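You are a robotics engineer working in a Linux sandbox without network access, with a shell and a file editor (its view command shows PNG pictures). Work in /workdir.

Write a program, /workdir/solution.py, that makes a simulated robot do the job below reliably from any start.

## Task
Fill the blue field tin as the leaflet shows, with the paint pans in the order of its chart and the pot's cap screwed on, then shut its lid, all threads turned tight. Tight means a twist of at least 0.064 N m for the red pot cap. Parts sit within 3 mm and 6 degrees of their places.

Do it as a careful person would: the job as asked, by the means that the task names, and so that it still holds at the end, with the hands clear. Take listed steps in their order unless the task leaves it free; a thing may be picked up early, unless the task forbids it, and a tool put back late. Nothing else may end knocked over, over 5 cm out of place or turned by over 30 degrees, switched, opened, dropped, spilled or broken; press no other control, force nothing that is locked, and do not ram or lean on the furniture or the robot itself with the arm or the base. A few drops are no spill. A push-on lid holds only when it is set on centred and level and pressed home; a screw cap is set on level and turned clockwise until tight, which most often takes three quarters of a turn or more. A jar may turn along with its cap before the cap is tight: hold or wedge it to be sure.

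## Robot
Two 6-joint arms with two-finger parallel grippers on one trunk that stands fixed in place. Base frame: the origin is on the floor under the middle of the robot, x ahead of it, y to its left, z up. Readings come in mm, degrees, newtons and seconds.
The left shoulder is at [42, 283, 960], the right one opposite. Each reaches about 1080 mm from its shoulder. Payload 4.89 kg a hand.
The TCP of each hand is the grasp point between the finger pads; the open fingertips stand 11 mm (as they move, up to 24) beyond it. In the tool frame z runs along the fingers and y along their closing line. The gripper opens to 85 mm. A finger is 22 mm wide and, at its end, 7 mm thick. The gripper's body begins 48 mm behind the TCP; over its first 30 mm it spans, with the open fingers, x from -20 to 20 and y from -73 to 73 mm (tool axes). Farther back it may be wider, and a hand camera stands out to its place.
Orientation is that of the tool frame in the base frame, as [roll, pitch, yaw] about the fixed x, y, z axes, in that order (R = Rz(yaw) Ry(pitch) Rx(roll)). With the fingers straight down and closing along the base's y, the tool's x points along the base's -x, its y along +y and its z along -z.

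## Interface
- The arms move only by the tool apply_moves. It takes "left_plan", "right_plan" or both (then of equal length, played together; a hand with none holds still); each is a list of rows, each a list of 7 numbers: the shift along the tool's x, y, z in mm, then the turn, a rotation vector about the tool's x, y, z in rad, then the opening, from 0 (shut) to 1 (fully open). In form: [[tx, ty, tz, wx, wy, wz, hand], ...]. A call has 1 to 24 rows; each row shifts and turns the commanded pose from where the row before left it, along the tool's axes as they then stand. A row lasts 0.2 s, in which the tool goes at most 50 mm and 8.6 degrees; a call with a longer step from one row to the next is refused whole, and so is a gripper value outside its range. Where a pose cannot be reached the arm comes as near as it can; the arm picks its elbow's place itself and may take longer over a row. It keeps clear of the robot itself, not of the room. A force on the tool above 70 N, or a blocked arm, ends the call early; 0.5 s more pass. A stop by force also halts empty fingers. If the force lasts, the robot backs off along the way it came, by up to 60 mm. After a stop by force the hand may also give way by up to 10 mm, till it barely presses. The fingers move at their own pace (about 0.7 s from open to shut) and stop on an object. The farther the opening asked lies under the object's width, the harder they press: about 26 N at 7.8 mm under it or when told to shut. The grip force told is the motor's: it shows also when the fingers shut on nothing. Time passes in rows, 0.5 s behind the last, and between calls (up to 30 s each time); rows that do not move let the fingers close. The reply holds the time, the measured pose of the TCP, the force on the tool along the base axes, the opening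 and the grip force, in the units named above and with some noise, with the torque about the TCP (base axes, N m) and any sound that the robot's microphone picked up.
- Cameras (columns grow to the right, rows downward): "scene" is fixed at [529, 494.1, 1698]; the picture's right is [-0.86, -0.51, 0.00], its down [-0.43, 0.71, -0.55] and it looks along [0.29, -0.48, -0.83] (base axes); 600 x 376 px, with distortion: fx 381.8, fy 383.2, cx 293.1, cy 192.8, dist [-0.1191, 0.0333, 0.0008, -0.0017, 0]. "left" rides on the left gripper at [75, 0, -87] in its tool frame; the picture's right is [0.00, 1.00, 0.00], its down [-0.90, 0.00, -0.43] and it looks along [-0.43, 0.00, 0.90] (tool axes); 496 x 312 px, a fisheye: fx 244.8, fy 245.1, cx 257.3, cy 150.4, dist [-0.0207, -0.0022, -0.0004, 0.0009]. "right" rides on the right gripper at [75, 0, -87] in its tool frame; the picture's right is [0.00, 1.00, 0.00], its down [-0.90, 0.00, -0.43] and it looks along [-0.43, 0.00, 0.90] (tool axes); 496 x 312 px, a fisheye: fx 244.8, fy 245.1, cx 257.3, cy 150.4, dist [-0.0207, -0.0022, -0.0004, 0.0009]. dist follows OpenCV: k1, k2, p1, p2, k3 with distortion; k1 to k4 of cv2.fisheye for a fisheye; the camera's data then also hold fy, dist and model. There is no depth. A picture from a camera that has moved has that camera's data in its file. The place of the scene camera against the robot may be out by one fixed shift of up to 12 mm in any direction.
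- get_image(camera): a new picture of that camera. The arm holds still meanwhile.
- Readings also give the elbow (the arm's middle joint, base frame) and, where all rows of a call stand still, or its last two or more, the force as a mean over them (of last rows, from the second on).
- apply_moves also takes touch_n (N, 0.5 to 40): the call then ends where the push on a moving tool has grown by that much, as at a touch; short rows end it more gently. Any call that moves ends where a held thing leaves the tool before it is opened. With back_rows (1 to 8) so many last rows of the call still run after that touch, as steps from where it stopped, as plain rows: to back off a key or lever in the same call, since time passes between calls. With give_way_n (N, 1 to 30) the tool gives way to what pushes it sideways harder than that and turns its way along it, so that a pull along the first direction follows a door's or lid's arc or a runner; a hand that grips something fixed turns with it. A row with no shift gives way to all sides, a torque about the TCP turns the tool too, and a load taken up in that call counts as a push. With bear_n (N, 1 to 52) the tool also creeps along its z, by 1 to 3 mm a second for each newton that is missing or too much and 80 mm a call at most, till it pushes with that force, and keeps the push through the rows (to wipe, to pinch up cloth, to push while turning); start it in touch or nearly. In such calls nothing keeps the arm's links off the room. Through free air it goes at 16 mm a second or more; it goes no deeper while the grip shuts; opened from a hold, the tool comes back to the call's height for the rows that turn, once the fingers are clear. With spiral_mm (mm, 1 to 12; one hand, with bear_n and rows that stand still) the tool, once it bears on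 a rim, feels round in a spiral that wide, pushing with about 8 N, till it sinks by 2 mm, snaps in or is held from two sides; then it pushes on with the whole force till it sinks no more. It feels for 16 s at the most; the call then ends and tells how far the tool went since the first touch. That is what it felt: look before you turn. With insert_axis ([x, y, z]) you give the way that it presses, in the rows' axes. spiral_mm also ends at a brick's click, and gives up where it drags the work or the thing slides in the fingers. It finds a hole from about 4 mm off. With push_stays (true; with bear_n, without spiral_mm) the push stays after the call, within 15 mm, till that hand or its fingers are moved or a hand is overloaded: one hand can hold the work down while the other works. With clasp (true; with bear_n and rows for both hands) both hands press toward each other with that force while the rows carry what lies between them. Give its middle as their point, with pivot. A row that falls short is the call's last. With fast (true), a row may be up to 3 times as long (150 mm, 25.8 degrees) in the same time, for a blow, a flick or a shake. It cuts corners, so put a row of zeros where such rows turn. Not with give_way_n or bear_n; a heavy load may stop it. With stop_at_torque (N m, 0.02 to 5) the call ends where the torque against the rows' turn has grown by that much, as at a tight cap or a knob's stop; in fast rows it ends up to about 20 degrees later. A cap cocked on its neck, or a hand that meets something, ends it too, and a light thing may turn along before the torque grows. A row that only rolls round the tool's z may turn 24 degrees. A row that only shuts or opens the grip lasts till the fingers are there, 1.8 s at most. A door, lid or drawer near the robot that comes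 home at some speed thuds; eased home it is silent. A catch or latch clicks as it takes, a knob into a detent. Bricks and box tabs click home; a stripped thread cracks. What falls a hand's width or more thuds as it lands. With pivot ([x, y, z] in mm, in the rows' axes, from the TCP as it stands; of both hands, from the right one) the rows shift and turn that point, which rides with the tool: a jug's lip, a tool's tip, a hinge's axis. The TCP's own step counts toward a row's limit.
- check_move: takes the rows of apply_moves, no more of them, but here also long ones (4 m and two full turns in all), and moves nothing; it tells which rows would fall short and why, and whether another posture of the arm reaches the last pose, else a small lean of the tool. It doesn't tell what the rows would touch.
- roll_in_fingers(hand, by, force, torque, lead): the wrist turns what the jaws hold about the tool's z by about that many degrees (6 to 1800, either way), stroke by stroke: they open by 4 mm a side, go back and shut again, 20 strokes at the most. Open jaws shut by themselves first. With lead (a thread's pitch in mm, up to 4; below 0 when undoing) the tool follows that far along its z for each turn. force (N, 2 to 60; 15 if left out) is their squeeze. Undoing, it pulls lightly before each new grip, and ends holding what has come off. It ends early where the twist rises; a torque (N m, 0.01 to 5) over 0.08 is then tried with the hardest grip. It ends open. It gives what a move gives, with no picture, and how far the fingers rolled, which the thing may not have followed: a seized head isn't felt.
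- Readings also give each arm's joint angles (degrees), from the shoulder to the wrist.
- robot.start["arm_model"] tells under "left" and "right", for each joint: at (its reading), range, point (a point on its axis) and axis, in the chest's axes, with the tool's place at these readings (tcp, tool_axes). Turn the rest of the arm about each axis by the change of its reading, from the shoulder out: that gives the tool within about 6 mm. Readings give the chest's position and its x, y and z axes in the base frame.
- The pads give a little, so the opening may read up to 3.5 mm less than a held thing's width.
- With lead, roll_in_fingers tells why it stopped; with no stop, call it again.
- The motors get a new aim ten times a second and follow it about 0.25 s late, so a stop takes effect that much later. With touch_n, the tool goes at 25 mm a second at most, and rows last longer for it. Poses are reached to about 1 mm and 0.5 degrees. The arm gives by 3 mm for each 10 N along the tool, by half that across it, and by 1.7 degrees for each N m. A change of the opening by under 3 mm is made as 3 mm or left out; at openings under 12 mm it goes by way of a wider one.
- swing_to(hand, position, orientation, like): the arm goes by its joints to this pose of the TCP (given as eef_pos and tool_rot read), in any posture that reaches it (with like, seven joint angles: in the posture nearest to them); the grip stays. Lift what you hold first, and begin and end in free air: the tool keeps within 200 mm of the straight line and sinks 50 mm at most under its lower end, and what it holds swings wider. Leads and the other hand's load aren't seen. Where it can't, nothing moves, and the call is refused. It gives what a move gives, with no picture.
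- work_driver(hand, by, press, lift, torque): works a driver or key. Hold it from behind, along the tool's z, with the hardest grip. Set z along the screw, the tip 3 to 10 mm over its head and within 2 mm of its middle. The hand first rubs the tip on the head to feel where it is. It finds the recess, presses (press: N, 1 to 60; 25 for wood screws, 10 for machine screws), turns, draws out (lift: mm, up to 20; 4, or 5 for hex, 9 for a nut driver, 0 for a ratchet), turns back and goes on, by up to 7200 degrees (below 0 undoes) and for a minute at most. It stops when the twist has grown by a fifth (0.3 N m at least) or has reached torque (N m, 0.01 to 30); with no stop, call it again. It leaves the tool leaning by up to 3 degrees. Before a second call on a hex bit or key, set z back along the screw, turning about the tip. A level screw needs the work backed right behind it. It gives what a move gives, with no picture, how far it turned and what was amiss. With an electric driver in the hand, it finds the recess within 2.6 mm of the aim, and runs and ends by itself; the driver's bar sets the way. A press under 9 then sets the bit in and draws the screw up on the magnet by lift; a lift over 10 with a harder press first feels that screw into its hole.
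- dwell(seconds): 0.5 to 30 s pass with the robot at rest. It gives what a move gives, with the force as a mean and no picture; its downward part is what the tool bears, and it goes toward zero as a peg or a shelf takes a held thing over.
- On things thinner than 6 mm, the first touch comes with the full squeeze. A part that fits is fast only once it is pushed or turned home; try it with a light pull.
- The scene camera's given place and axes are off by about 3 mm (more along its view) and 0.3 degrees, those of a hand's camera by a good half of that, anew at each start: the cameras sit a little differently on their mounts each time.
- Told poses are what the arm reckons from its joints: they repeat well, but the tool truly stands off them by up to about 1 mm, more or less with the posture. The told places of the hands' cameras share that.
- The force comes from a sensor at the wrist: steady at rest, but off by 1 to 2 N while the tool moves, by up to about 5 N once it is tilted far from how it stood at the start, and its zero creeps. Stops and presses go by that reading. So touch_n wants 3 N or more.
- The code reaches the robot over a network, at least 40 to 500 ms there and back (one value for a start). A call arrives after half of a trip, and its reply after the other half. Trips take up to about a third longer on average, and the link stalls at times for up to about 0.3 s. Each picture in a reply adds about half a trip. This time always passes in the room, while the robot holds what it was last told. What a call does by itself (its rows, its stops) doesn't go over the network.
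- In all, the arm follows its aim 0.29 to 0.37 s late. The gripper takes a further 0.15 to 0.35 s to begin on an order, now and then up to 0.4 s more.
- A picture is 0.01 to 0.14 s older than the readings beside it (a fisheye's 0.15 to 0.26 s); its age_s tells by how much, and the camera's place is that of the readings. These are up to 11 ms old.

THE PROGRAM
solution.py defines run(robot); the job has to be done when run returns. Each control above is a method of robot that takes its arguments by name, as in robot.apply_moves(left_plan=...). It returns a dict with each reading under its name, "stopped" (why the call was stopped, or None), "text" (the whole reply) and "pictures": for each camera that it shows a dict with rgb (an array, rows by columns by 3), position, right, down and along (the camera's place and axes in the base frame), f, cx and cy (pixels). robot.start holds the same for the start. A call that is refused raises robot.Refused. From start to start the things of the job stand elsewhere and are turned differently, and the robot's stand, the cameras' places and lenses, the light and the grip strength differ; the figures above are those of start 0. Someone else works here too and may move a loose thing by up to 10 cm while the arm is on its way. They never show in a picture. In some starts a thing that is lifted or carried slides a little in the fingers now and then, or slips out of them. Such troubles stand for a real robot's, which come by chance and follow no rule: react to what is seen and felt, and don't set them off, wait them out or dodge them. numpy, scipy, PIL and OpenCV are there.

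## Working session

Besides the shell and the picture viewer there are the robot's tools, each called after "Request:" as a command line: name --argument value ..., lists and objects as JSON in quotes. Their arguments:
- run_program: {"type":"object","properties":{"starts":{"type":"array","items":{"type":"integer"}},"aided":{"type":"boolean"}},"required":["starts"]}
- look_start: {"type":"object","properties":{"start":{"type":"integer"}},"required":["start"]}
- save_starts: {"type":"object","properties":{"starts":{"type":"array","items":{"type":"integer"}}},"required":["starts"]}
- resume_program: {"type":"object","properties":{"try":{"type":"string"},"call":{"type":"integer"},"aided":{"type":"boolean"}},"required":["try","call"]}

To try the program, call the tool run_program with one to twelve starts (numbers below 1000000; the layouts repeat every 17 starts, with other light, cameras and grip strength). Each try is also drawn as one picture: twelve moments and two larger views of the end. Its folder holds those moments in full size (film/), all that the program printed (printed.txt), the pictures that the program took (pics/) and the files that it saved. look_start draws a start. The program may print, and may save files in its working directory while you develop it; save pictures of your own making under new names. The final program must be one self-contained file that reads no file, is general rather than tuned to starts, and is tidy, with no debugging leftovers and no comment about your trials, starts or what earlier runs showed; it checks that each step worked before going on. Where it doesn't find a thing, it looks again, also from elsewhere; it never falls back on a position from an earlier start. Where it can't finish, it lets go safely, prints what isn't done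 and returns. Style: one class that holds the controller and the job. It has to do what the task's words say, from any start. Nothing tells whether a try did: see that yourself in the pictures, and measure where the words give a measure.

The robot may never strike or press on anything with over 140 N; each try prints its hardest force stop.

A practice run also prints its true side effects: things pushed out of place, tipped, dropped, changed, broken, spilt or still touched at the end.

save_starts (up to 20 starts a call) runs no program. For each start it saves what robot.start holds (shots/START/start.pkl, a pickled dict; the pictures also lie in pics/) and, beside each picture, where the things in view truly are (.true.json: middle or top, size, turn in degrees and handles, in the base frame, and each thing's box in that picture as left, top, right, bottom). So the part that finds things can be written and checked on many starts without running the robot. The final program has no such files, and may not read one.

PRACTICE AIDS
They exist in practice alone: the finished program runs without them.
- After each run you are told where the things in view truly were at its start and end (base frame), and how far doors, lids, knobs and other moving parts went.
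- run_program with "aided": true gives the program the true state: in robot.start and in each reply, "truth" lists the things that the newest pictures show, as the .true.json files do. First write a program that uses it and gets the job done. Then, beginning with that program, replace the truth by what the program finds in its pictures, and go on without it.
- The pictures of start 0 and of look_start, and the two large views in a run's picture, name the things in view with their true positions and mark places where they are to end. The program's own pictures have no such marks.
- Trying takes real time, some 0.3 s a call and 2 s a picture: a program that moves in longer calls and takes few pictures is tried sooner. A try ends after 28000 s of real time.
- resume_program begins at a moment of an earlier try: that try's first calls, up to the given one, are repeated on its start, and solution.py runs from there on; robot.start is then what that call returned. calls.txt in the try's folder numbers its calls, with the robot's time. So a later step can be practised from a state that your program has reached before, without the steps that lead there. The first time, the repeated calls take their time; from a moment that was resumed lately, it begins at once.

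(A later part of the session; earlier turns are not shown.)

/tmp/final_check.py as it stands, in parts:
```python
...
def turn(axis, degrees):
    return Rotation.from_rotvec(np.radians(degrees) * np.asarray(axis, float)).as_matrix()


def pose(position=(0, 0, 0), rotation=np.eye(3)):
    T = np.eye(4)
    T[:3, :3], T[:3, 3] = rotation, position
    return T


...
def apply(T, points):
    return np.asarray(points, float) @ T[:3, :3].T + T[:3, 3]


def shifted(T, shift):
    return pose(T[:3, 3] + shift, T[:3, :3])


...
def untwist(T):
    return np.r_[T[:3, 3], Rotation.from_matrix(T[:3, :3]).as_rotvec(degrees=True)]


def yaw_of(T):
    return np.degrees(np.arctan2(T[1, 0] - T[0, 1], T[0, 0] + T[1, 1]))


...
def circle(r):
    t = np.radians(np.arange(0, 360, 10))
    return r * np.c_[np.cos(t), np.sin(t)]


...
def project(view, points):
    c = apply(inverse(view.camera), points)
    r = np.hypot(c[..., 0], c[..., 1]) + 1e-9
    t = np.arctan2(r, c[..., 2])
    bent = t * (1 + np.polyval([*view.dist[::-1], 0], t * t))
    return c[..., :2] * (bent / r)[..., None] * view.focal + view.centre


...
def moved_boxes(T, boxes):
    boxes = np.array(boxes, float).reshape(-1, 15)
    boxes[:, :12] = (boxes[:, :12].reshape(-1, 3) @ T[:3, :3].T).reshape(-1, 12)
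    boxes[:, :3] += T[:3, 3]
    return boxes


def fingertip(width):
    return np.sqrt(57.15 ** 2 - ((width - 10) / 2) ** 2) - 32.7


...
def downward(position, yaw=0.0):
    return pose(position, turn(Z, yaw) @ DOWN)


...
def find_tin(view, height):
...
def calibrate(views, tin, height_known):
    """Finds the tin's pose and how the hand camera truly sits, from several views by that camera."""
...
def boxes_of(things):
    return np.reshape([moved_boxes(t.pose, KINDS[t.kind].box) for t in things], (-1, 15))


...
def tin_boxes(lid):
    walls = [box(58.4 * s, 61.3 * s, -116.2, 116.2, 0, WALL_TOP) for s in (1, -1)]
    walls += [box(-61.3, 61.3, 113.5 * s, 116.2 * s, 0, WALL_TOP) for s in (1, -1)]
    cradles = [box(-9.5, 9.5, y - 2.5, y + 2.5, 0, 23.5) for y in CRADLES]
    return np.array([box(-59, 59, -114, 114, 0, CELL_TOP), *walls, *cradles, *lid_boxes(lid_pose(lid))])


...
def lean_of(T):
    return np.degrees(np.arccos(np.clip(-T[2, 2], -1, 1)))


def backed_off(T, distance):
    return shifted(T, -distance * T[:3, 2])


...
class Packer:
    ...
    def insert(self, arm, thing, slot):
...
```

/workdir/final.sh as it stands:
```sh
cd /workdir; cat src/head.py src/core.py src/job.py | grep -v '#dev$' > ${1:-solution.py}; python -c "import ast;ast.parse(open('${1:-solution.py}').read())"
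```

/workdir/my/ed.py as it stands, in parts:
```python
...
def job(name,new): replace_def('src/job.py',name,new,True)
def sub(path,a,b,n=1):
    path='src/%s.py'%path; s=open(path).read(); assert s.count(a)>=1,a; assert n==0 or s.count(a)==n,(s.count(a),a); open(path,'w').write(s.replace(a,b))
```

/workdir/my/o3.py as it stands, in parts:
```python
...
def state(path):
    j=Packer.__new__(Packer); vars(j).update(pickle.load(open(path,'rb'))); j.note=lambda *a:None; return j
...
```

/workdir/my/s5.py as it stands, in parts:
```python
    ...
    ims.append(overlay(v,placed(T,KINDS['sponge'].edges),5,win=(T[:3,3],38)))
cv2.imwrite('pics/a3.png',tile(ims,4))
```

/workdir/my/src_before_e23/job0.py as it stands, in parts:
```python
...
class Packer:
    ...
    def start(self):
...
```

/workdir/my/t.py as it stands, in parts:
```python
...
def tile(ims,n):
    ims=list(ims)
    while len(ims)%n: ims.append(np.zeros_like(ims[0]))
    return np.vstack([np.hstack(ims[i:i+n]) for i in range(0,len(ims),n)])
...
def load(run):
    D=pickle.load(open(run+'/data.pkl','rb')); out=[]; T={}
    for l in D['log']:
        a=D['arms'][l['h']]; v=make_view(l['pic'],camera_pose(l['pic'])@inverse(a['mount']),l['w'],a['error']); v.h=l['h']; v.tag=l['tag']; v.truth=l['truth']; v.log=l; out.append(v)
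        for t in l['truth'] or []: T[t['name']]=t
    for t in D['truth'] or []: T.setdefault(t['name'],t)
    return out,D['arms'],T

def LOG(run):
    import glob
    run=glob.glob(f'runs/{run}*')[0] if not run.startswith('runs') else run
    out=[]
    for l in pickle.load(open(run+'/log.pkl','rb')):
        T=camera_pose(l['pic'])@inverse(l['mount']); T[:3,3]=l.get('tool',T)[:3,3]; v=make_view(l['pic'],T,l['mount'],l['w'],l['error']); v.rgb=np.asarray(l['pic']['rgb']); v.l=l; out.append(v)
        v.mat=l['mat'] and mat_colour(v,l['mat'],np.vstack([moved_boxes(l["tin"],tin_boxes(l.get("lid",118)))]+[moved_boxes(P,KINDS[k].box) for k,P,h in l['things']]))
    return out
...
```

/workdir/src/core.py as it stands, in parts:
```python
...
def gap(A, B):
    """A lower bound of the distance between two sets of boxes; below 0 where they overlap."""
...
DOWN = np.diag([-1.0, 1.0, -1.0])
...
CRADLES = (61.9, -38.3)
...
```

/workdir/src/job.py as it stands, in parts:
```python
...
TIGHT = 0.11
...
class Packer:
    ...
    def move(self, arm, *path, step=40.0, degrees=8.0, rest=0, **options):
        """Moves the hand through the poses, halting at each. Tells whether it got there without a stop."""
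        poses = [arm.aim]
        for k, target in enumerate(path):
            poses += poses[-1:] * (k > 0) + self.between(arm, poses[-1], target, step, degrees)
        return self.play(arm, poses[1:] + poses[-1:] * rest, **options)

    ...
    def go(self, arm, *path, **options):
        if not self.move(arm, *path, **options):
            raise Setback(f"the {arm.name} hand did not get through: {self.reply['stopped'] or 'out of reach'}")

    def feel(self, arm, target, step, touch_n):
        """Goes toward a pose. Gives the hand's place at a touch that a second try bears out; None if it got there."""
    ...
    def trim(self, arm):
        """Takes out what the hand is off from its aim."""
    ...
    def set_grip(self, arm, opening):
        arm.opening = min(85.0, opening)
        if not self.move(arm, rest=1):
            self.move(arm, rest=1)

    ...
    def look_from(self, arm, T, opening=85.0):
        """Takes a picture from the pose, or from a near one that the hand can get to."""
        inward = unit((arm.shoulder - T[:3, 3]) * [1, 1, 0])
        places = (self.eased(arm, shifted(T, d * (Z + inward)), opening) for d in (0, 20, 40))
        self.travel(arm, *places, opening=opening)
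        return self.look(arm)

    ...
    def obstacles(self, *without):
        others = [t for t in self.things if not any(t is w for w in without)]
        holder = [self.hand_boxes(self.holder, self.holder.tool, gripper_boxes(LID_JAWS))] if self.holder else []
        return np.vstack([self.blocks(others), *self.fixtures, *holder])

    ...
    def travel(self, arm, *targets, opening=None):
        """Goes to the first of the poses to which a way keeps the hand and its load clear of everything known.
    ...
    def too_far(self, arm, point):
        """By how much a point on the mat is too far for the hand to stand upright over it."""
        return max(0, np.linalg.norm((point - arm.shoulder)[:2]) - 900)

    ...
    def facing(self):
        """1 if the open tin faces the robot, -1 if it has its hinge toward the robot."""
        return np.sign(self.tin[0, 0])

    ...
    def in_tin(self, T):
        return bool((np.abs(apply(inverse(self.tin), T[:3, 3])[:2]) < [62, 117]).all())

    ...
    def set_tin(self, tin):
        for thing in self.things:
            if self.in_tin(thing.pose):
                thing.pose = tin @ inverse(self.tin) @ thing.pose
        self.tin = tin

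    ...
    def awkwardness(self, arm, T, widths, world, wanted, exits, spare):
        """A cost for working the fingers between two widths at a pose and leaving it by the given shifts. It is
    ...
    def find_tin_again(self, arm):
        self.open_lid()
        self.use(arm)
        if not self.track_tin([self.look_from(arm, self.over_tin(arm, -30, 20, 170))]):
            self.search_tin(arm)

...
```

```bash
cd /workdir; grep -n "def LOG" -A16 my/t.py; python - <<'E'
import pickle,numpy as np,sys
sys.path.insert(0,'my')
from t import *
for r,ids in (("198",(60,61,62,63,64,65,66)),("215",(70,71,72,73))):
    L=pickle.load(open(f"runs/037_start{r}/log.pkl","rb"))
    for i in ids:
        e=L[i]; print(r,i,e['h'],e['call'],e['tin'][:3,3],yaw_of(e['tin']),e['tool'][:3,3], untwist(e['error']))
E
grep -E "calib|level|felt" runs/037_start198/notes.txt | head; grep -E "calib|level|felt" runs/037_start215/notes.txt | head; ls runs/037_start198/film
```

```text
74:def LOG(run):
75-    import glob
76-    run=glob.glob(f'runs/{run}*')[0] if not run.startswith('runs') else run
77-    out=[]
78-    for l in pickle.load(open(run+'/log.pkl','rb')):
79-        T=camera_pose(l['pic'])@inverse(l['mount']); T[:3,3]=l.get('tool',T)[:3,3]; v=make_view(l['pic'],T,l['mount'],l['w'],l['error']); v.rgb=np.asarray(l['pic']['rgb']); v.l=l; out.append(v)
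80-        v.mat=l['mat'] and mat_colour(v,l['mat'],np.vstack([moved_boxes(l["tin"],tin_boxes(l.get("lid",118)))]+[moved_boxes(P,KINDS[k].box) for k,P,h in l['things']]))
81-    return out
82-def show(v,k=2,tin=False,win=None,things=True):
83-    l=v.l; E=[placed(v.tool@l['held'] if held else T,KINDS[kind].edges) for kind,T,held in l['things']] if things else []
84-    if tin: E.append(placed(l['tin'],TIN_EDGES))
85-    if not E: E=[placed(pose([0,0,9000]),TIN_EDGES)]
86-    return overlay(v,np.vstack(E),k,win=win)
198 60 right 281 [864.76 -15.23 758.17] 179.08439519092738 [899.  -36.1 835.1] [ 1.09  1.39 -6.15 -0.11 -0.15 -0.03]
198 61 right 283 [864.76 -15.23 758.17] 179.08439519092738 [849.3 -35.4 835.4] [ 1.09  1.39 -6.15 -0.11 -0.15 -0.03]
198 62 left 289 [864.44 -15.59 757.67] 179.10603144941612 [895.4   1.9 929.8] [-0.42 -0.77 -1.46  0.   -0.15  0.07]
198 63 left 301 [827.08 -15.34 757.67] 179.2281430694849 [858.    1.8 929.8] [-0.42 -0.77 -1.46  0.   -0.15  0.07]
198 64 left 303 [827.08 -15.34 757.67] 179.2281430694849 [ 751.1   78.6 1050.1] [-0.42 -0.77 -1.46  0.   -0.15  0.07]
198 65 left 305 [827.08 -15.34 757.67] 179.2281430694849 [863.9 -18.1 994.8] [-0.42 -0.77 -1.46  0.   -0.15  0.07]
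198 66 right 309 [863.68 -15.91 758.17] 179.26261334876273 [ 821.2 -345.4  827.1] [ 1.09  1.39 -6.15 -0.11 -0.15 -0.03]
215 70 right 299 [864.31 -15.47 757.22] 179.0486321872678 [848.3 -35.5 833.3] [-3.26  0.49  3.7  -0.08 -0.21 -0.06]
215 71 left 305 [864.44 -15.6  757.25] 179.09838038658367 [893.6   3.7 926.2] [-1.83  0.36  1.46 -0.11 -0.22 -0.05]
215 72 left 317 [825.73 -15.13 757.25] 179.3069816642793 [855.6   5.3 926.3] [-1.83  0.36  1.46 -0.11 -0.22 -0.05]
215 73 right 322 [827.15 -14.36 757.22] 179.6286235278212 [ 822.  -345.4  823.7] [-3.26  0.49  3.7  -0.08 -0.21 -0.06]
  20    50 p5   felt [-0.9  0.8 11.5] [ 0.4 -0.2  1.2]
  21    52 p5   felt [-0.2  0.1 11.6] [ 0.1 -0.2  0.9]
  22    53 p5   calibrated [863.6 -15.2 757.7   0.   -0.  179.3] [-0.4 -0.8 -1.5  0.  -0.2  0.1] 0.74
  48   111 p13  felt [ 0.  -0.5 16.1] [ 1.2 -0.8  1.4]
  49   113 p13  felt [ 0.  -0.5 16.1] [ 0.6 -0.7  1.5]
  50   114 p13  calibrated [864.1 -15.1 758.2   0.   -0.  179.2] [ 1.1  1.4 -6.1 -0.1 -0.2 -0. ] 0.74
 236   526 p52  felt [-1.   0.7 -5. ] [-1.9 -0.4  1.5]
 690  1534 p133 felt [ 0.9 -0.3  5.3] [ 0.9 -1.6  3. ]
 691  1535 p133 felt [ 0.9 -0.2  5.2] [ 0.6 -1.2  3.6]
  20    47 p5   felt [ 1.1 -0.5  8.5] [-0.1 -0.1  0.6]
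  21    48 p5   felt [ 0.9 -0.3  8.5] [-0.2 -0.6  0.6]
  22    50 p5   calibrated [864.1 -15.  757.3   0.   -0.  179.4] [-1.8  0.4  1.5 -0.1 -0.2 -0.1] 0.75
  48   106 p13  felt [1.2 0.2 6.3] [ 1.4 -0.2  1.3]
  49   108 p13  felt [1.1 0.1 6.3] [ 1.3 -0.1  1.3]
  50   109 p13  calibrated [863.9 -15.6 757.2   0.   -0.  179.3] [-3.3  0.5  3.7 -0.1 -0.2 -0.1] 0.71
 254   537 p61  felt [ 0.2 -0.6 -2.7] [-0.7 -0.3  0.6]
 456   921 p98  felt [-1.5  1.3 -5.1] [ 0.  -1.1 -0.6]
 538  1070 p115 felt [-1.3 -2.4 -5.5] [-0.5 -0.4  1.8]
 651  1316 p130 felt [-2.9  0.8  5.4] [-0.3  0.2  1.3]
00_0s.png
01_42s.png
02_104s.png
03_172s.png
04_270s.png
05_373s.png
06_581s.png
07_798s.png
08_988s.png
09_1155s.png
10_1429s.png
11_1545s.png
```

```bash
cd /workdir; python - <<'E'
import sys
sys.path.insert(0,'my')
from t import *
L=LOG('037_start198')
ims=[]
ids=[i for i,v in enumerate(L[:30]) if v.l['tin'] is not None and np.linalg.norm(v.tool[:3,3]-v.l['tin'][:3,3])<110]
print(ids)
tin=L[20].l['tin']
for i in ids[:8]:
    v=L[i]
    T=v.l['tin'] if i>13 else tin
    for y in (-38.3,61.9):
        c=project(v,apply(T,[0,y,15]))
        if not(30<c[0]<466 and 30<c[1]<282): continue
        k=8;r=24
        im=cv2.resize(v.rgb[:,:,::-1],None,fx=k,fy=k,interpolation=cv2.INTER_CUBIC)
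        for z,col in ((14.8,(255,0,0)),(19,(0,255,0)),(23.5,(0,0,255))):
            for x in (-9.5,9.5):
                for dy in (-2.5,2.5):
                    p=project(v,apply(T,[x,y+dy,z])); cv2.circle(im,tuple(np.round((p+.5)*k-.5).astype(int)),2,col,-1)
        a,b=(c*k).astype(int)
        crop=im[b-r*k:b+r*k,a-r*k:a+r*k].copy(); cv2.putText(crop,f"{i} {y}",(5,20),0,.6,(0,255,255),1); ims.append(crop)
print(len(ims))
cv2.imwrite('pics/a3.png',tile(ims[:12],4))
E
```

```text
[3, 4, 5, 11, 12, 13, 18, 19, 22, 23, 24, 27, 28, 29]
16
```

View /workdir/pics/a3.png

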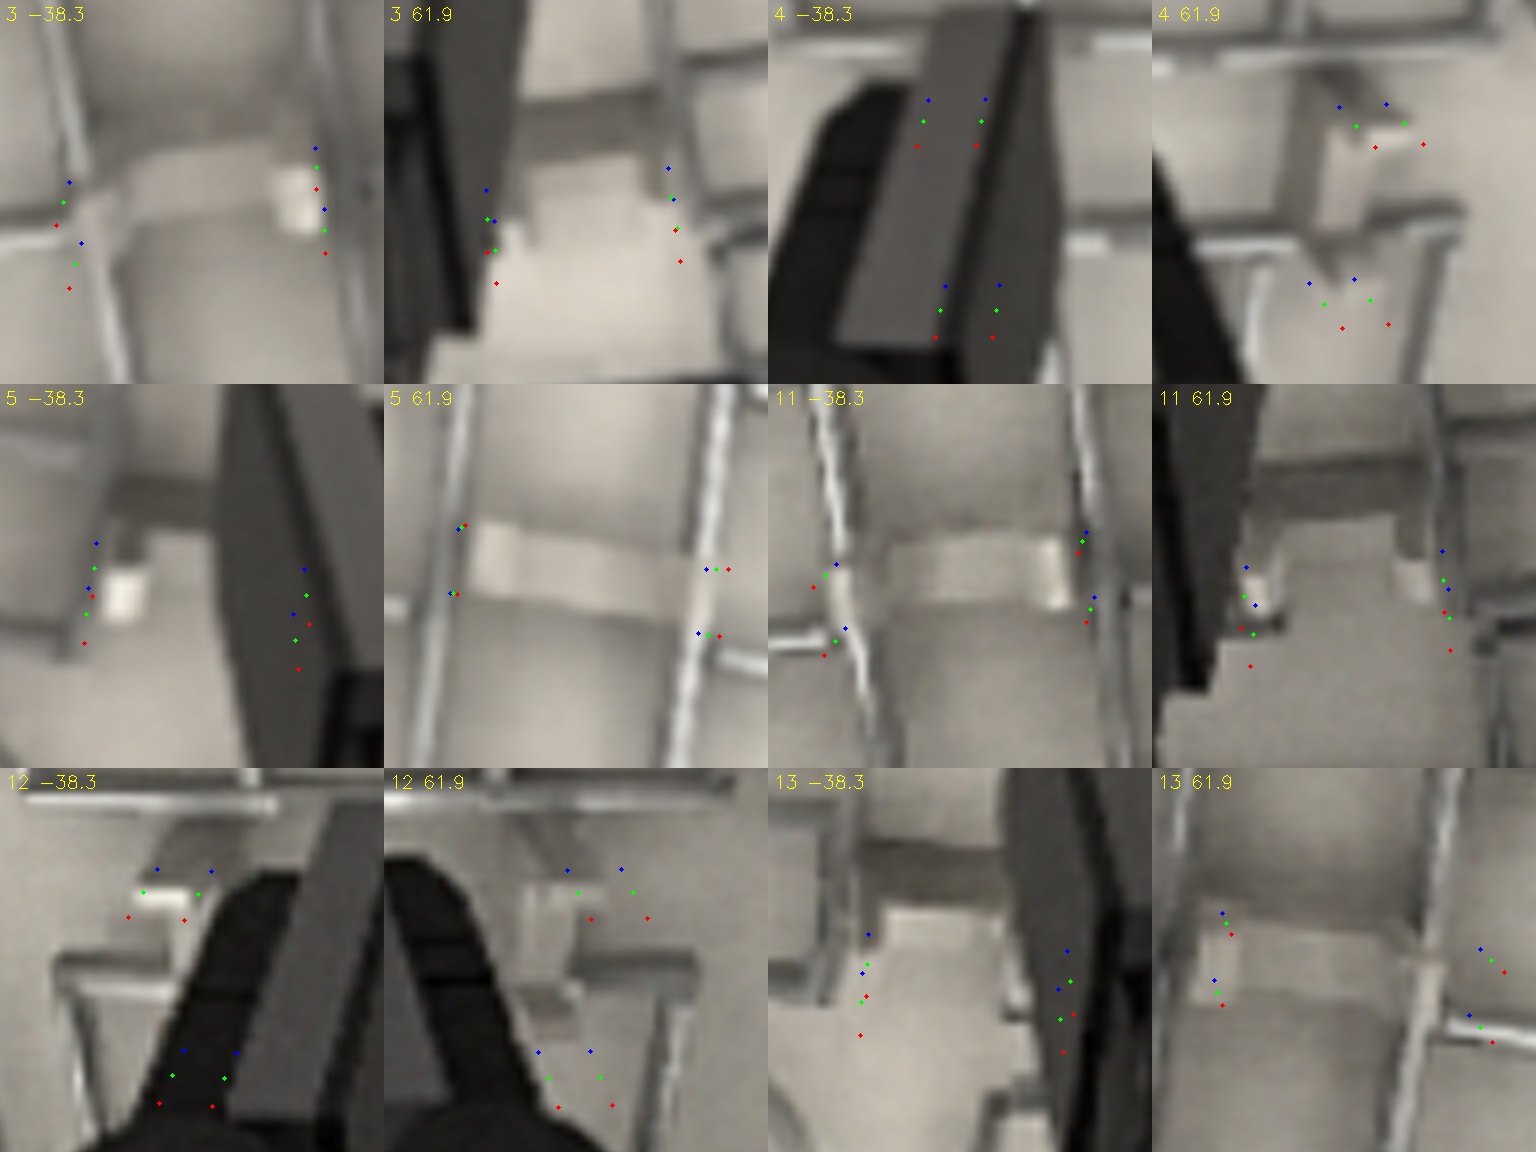

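```bash
cd /workdir; cat my/ed.py; sed -n 1,30p my/e24.py; cat my/o3.py; grep -n "def look_at" -A6 src/job.py; grep -n "tin, _, support" -B1 -A3 src/job.py; grep -n "def screw" -A26 src/job.py
```

```text
import re
def replace_def(path, name, new, method=False):
    s=open(path).read(); ind='    ' if method else ''
    m=re.search(r'^%sdef %s\(.*?(?=^\n*(?:%s)(?:def |class |# ----|[A-Z_]+(?:, [A-Z_]+)* = )|\Z)'%(ind,name,ind+'|' if method else ''),s,re.S|re.M) if False else None
    i=s.index('\n%sdef %s('%(ind,name))+1
    lines=s[i:].split('\n'); n=1
    while n<len(lines) and (lines[n]=='' or lines[n].startswith(ind+' ')): n+=1
    while lines[n-1]=='': n-=1
    j=i+len('\n'.join(lines[:n]))
    open(path,'w').write(s[:i]+new.strip('\n')+s[j:])
def core(name,new): replace_def('src/core.py',name,new)
def job(name,new): replace_def('src/job.py',name,new,True)
def sub(path,a,b,n=1):
    path='src/%s.py'%path; s=open(path).read(); assert s.count(a)>=1,a; assert n==0 or s.count(a)==n,(s.count(a),a); open(path,'w').write(s.replace(a,b))
import sys; sys.path.insert(0,'my')
from ed import *
sub('job','''            too_far = max(0, np.linalg.norm((p - arm.shoulder)[:2]) - 845)
''','')
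sub('job','0.5 * too_far -','0.7 * self.too_far(arm, p) -')
sub('job','''    def serves(self, arm, point):''','''    def too_far(self, arm, point):
        """By how much a point on the mat is too far for the hand to stand upright over it."""
        return max(0, np.linalg.norm((point - arm.shoulder)[:2]) - 900)

    def serves(self, arm, point):''')
sub('job','''    def bring(self, thing, slot):
''','''    def draw_tin(self):
        """Slides the tin a little toward the robot by one of the brush's cradles, if there is room for that."""
        arm, y = min(itertools.product(self.arms.values(), CRADLES),
                     key=lambda pair: self.too_far(pair[0], apply(self.tin, pair[1] * Y)))
        self.find_tin_again(arm)
        tips = self.tin @ pose([0, y, 19], turn(Z, 90 - 90 * self.facing()))
        holds = (backed_off(tips @ pose(rotation=turn(Y, -lean) @ DOWN), fingertip(5)) for lean in (0, 4, 8, 12))
        holds = [T for T in holds if self.awkwardness(arm, T, (9, 25), self.obstacles(), 0, [45 * Z], SPARE) < np.inf]
        loose = boxes_of([t for t in self.things if not self.in_tin(t.pose)])
        pulls = [d for d in (38, 25) if gap(moved_boxes(shifted(self.tin, -d * X), tin_boxes(self.lid)), loose) > 5]
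        self.note("draw", arm.name, y, [lean_of(T) for T in holds], pulls)  #dev
        if holds and pulls:
            self.travel(arm, shifted(holds[0], 45 * Z), opening=25)
            if self.feel(arm, holds[0], 5, 6) is not None:
                raise Setback("the fingers meet something on their way to the cradle")
            self.set_grip(arm, 0)
            self.drawn = True
            self.note("cradle", arm.width, arm.force)  #dev
            self.move(arm, shifted(holds[0], -pulls[0] * X), step=4, touch_n=20)
import sys; sys.path.insert(0,'my')
from off import *
def state(path):
    j=Packer.__new__(Packer); vars(j).update(pickle.load(open(path,'rb'))); j.note=lambda *a:None; return j
def chain(j,slot):
    t=j.part_for(slot)
    for k in range(4):
        t0=time.time()
        try: p=j.choose_plan(t,slot)
        except Setback as e: print(slot.name,'FAIL',e,'%.0fs'%(time.time()-t0)); return
        print(slot.name,t.pose[:3,3].round(),p.arm.name,p.direct,'cost %.1f'%p.cost,'lean %.0f %.0f'%(lean_of(t.pose@p.turned@p.grip),lean_of(p.goal@p.grip)),p.goal[:3,3].round(),round(yaw_of(p.goal)),'%.1fs'%(time.time()-t0))
        if p.direct: slot.thing=t; t.pose=p.goal; return
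        R=turn(Z,yaw_of(p.goal)); t.pose=pose([*p.goal[:2,3],j.mat.pose[2,3]+half_height(t.kind,R)],R); t.flat=True
if __name__=='__main__':
    j=state('runs/027_start62/state/250.pkl')
    for s in j.slots[6:]: chain(j,s)
    j=state('runs/027_start63/state/297.pkl')
    for s in j.slots[10:12]: chain(j,s)
286:        def look_at(x, y, z):
287-            found = find_tin(self.look_from(arm, downward([x, y, height + z], -90 * arm.side), arm.opening), height)
288-            self.note("search tin", found.support, found.evidence, None if found.pose is None else (found.pose[:3, 3], round(yaw_of(found.pose))))  #dev
289-            return found
290-
291-        for x, y in ((750, 80), (700, -40), (820, -20), (660, 130), (800, 180), (600, 0), (750, -140)):
292-            rough = look_at(x, y * arm.side, 290)
318-                return False
319:        tin, _, support = calibrate(views, self.tin, False)
320-        spot = tin @ downward([-27 * self.facing(), 0.8, FLOOR + fingertip(38)])
321-        self.travel(arm, shifted(spot, 45 * Z))
322-        self.go(arm, shifted(spot, 12 * Z), rest=1)
811:    def screw(self, arm):
812-        """Screws the held cap on, stroke by stroke. Once it gets stiff, small steps go on till the twist is tight."""
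813-        width, free = KINDS["cap"].size[0], arm.torque[2]
814-        for _ in range(14):
815-            if not self.turn_cap(arm, self.free_turn(arm, 1), stop_at_torque=0.06):
816-                self.note("stiff", arm.tool[:3, 3] - self.tin[:3, 3], lean_and_yaw(arm.tool)[1], 100 * arm.torque)  #dev
817-                twists = []
818-                while len(twists) < 15 and self.free_turn(arm, 1) > 0:
819-                    self.turn_cap(arm, 2, rest=4)
820-                    twists.append(arm.torque[2] - free)
821-                    self.note("step", lean_and_yaw(arm.tool)[1], arm.force, 100 * arm.torque, 100 * free)  #dev
822-                    if len(twists) > 1 and min(twists[-2:]) > TIGHT:
823-                        return
824-            self.note("stroke", arm.tool[:3, 3] - self.tin[:3, 3], lean_and_yaw(arm.tool)[1], arm.force, 100 * arm.torque)  #dev
825-            self.set_grip(arm, width + 10)
826-            above = [*apply(arm.tool, arm.held[:3, 3])[:2], self.tin[2, 3] + 24.5 + fingertip(width)]
827-            self.go(arm, downward(above, lean_and_yaw(arm.aim)[1] + self.free_turn(arm, -1)))
828-            self.trim(arm)
829-            free = arm.torque[2]
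830-            self.set_grip(arm, width - SQUEEZE)
831-            arm.held[:2, 3] = 0
832-        raise Setback("the cap does not get tight")
833-
834-    def check(self, thing, slot, views, leeway):
835-        """Measures a part that was put into a slot, and marks the slot as filled only if it sits well."""
836-        kind = KINDS[thing.kind]
837-        goal = min((T for _, T in self.goals(slot)), key=lambda T: np.linalg.norm(untwist(inverse(T) @ thing.pose)))
```

```bash
cd /workdir; cp -r src my/src_before_e25; cat > my/e25.py <<'E'
import sys; sys.path.insert(0,'my')
from ed import *
job('draw_tin','''
    def draw_tin(self):
        """Slides the tin a little toward the robot by one of the brush's cradles, if there is room for that."""
        arm, y = min(itertools.product(self.arms.values(), CRADLES),
                     key=lambda pair: self.too_far(pair[0], apply(self.tin, pair[1] * Y)))
        self.find_tin_again(arm)
        tips = self.tin @ pose([0, y, 16], turn(Z, 90 - 90 * self.facing()))
        holds = (backed_off(tips @ pose(rotation=turn(Y, -lean) @ DOWN), fingertip(5)) for lean in (0, 4, 8, 12))
        holds = [T for T in holds if self.awkwardness(arm, T, (9, 25), self.obstacles(), 0, [45 * Z], 4) < np.inf]
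        loose = boxes_of([t for t in self.things if not self.in_tin(t.pose)])
        pulls = [d for d in (38, 25) if gap(moved_boxes(shifted(self.tin, -d * X), tin_boxes(self.lid)), loose) > 5]
        self.note("draw", arm.name, y, [lean_of(T) for T in holds], pulls)  #dev
        if not (holds and pulls):
            return
        self.travel(arm, shifted(holds[0], 45 * Z), opening=25)
        if self.feel(arm, shifted(holds[0], 8 * Z), 5, 5) is None:
            self.trim(arm)
            self.feel(arm, holds[0], 1.5, 4)
            self.set_grip(arm, 0)
            self.drawn, start = self.holds(arm) and arm.width < 7, arm.tool
            self.note("cradle", arm.width, arm.force)  #dev
            if self.drawn:
                self.move(arm, shifted(arm.aim, -pulls[0] * X), step=4, touch_n=20)
            self.set_grip(arm, 25)
            self.set_tin(shifted(self.tin, (arm.tool[0, 3] - start[0, 3]) * X))
        self.go(arm, shifted(arm.aim, 45 * Z), step=10)
        self.find_tin_again(arm)
''')
sub('job','''            found = find_tin(self.look_from(arm, downward([x, y, height + z], -90 * arm.side), arm.opening), height)
            self.note("search tin", found.support, found.evidence, None if found.pose is None else (found.pose[:3, 3], round(yaw_of(found.pose))))  #dev
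            return found
''','''            return find_tin(self.look_from(arm, downward([x, y, height + z], -90 * arm.side), arm.opening), height)
''')
sub('job','tin, _, support = calibrate(views, self.tin, False)','tin, _, _ = calibrate(views, self.tin, False)')
sub('job','''                    if len(twists) > 1 and min(twists[-2:]) > TIGHT:
''','''                    if len(twists) > 1 and min(twists[-2:]) > TIGHT:
                        print(f"The cap is tight at {twists[-1]:.2f} N m.")
''')
E
python my/e25.py; grep -n "support" src/job.py | sed -n 1,14p | cut -c1-160; sh build.sh; cat my/off.py | head -20; python - <<'E'
import sys; sys.path.insert(0,'my')
from o3 import *
for p in ('runs/037_start198/state/283.pkl',):
    j=state(p)
    arm, y = min(itertools.product(j.arms.values(), CRADLES), key=lambda pair: j.too_far(pair[0], apply(j.tin, pair[1] * Y)))
    for dx in (0,10,20,30):
        tin=shifted(j.tin,dx*X); old=j.tin; j.set_tin(tin)
        tips = j.tin @ pose([0, y, 16], turn(Z, 90 - 90 * j.facing()))
        holds = [backed_off(tips @ pose(rotation=turn(Y, -lean) @ DOWN), fingertip(5)) for lean in (0, 4, 8, 12)]
        print(dx,[j.awkwardness(arm, T, (9, 25), j.obstacles(), 0, [45 * Z], 4) for T in holds],[j.awkwardness(arm, T, (9, 25), j.obstacles(), 0, [45 * Z], 8) for T in holds])
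        j.set_tin(old)
E
```

```text
293:                if found.support > FOUND:
305:        self.note("tin", found.support, untwist(inverse(self.tin) @ found.pose)[[0, 1, 5]])  #dev
306:        if found.support > FOUND:
308:        return found.support > FOUND
326:        self.tin, arm.error, support = calibrate(views, tin, True)
327:        self.note("calibrated", untwist(self.tin), untwist(arm.error), support)  #dev
329:        if not (support > FOUND and self.track_tin(views[-1:])):
362:                if thing.support > FOUND and thing.evidence > 8:
376:        self.note("found", thing.kind, apply(inverse(self.tin), thing.pose[:3, 3]), tilt_of(thing.pose), thing.support)  #dev
399:            self.note("inside", found.support, found.evidence, untwist(inverse(self.tin) @ found.pose), tilt_of(found.pose))  #dev
401:            if found.support > FOUND:
420:        thing.pose, thing.support = best.pose, best.support
485:        for i, j in zip(*linear_sum_assignment(gaps ** 2 - [4 * t.support for t in loose])):
641:            self.note("close look", thing.support, "flat" * thing.flat, tilt_of(thing.pose), untwist(inverse(before) @ thing.pose))  #dev
import sys,pickle,time,glob; sys.path.insert(0,'.')
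from solution import *
def load(path):
    j=Packer.__new__(Packer); vars(j).update(pickle.load(open(path,'rb'))); j.lid=getattr(j,'lid',118.0); j.doubts=[]; j.holder=None
    slope=j.mat.pose@pose([j.mat.half[0]+16,0,-8],turn(Y,-52)); j.leaflet=[box(-5,320,480,20,-60,5,slope)]; j.fixtures[2]=j.leaflet[0]
    def go(arm,*path,**k):
        arm.aim=arm.tool=path[-1]; arm.width=arm.opening; j.paths.append(len(path))
    def play(arm,poses,**k):
        arm.aim=arm.tool=poses[-1]; arm.width=arm.opening; bad=[i for i,T in enumerate(poses) if not j.reaches(arm,T)]
        if bad: print('UNREACHABLE',bad)
    j.play=play; j.track_tin=lambda *a:True
    j.paths=[]; j.go=go; j.look=lambda arm:None; j.note=lambda *a:None
    return j
def thing(j,kind,x,y,yaw,tilt=0,z=None):
    R=turn(Y,tilt)@turn(Z,yaw); lv=0 if x<150 else -8
    return SimpleNamespace(kind=kind,pose=j.tin@pose([x,y,lv+half_height(kind,R)],R),flat=tilt==0,paint=None,support=1)
def attempt(j,t,slot):
    j.things.append(t); t0=time.time()
    try:
        p=j.choose_plan(t,slot); T=t.pose@p.turned@p.grip
0 [np.float64(0.005441850113147119), np.float64(0.4035270871293465), np.float64(0.803527463331301), inf] [np.float64(0.005441850113147119), np.float64(0.4035270871293465), inf, inf]
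10 [np.float64(0.005441850113147119), np.float64(0.4035270871293465), np.float64(0.803527463331301), inf] [inf, np.float64(0.4035270871293465), inf, inf]
20 [inf, np.float64(0.4035270871293465), np.float64(0.803527463331301), inf] [inf, np.float64(0.4035270871293465), inf, inf]
30 [inf, np.float64(0.4035270871293465), np.float64(0.803527463331301), inf] [inf, inf, inf, inf]
```

```bash
cd /workdir; sh final.sh; awk 'length>120' solution.py | wc -l; grep -nE "#dev|note\(|pickle|open\(|truth" solution.py; python -m pyflakes solution.py 2>&1 | head; python -c "import solution; print('ok')"; cp solution.py my/final_v1.py
```

```text
0
python3.13: No module named pyflakes
ok
```

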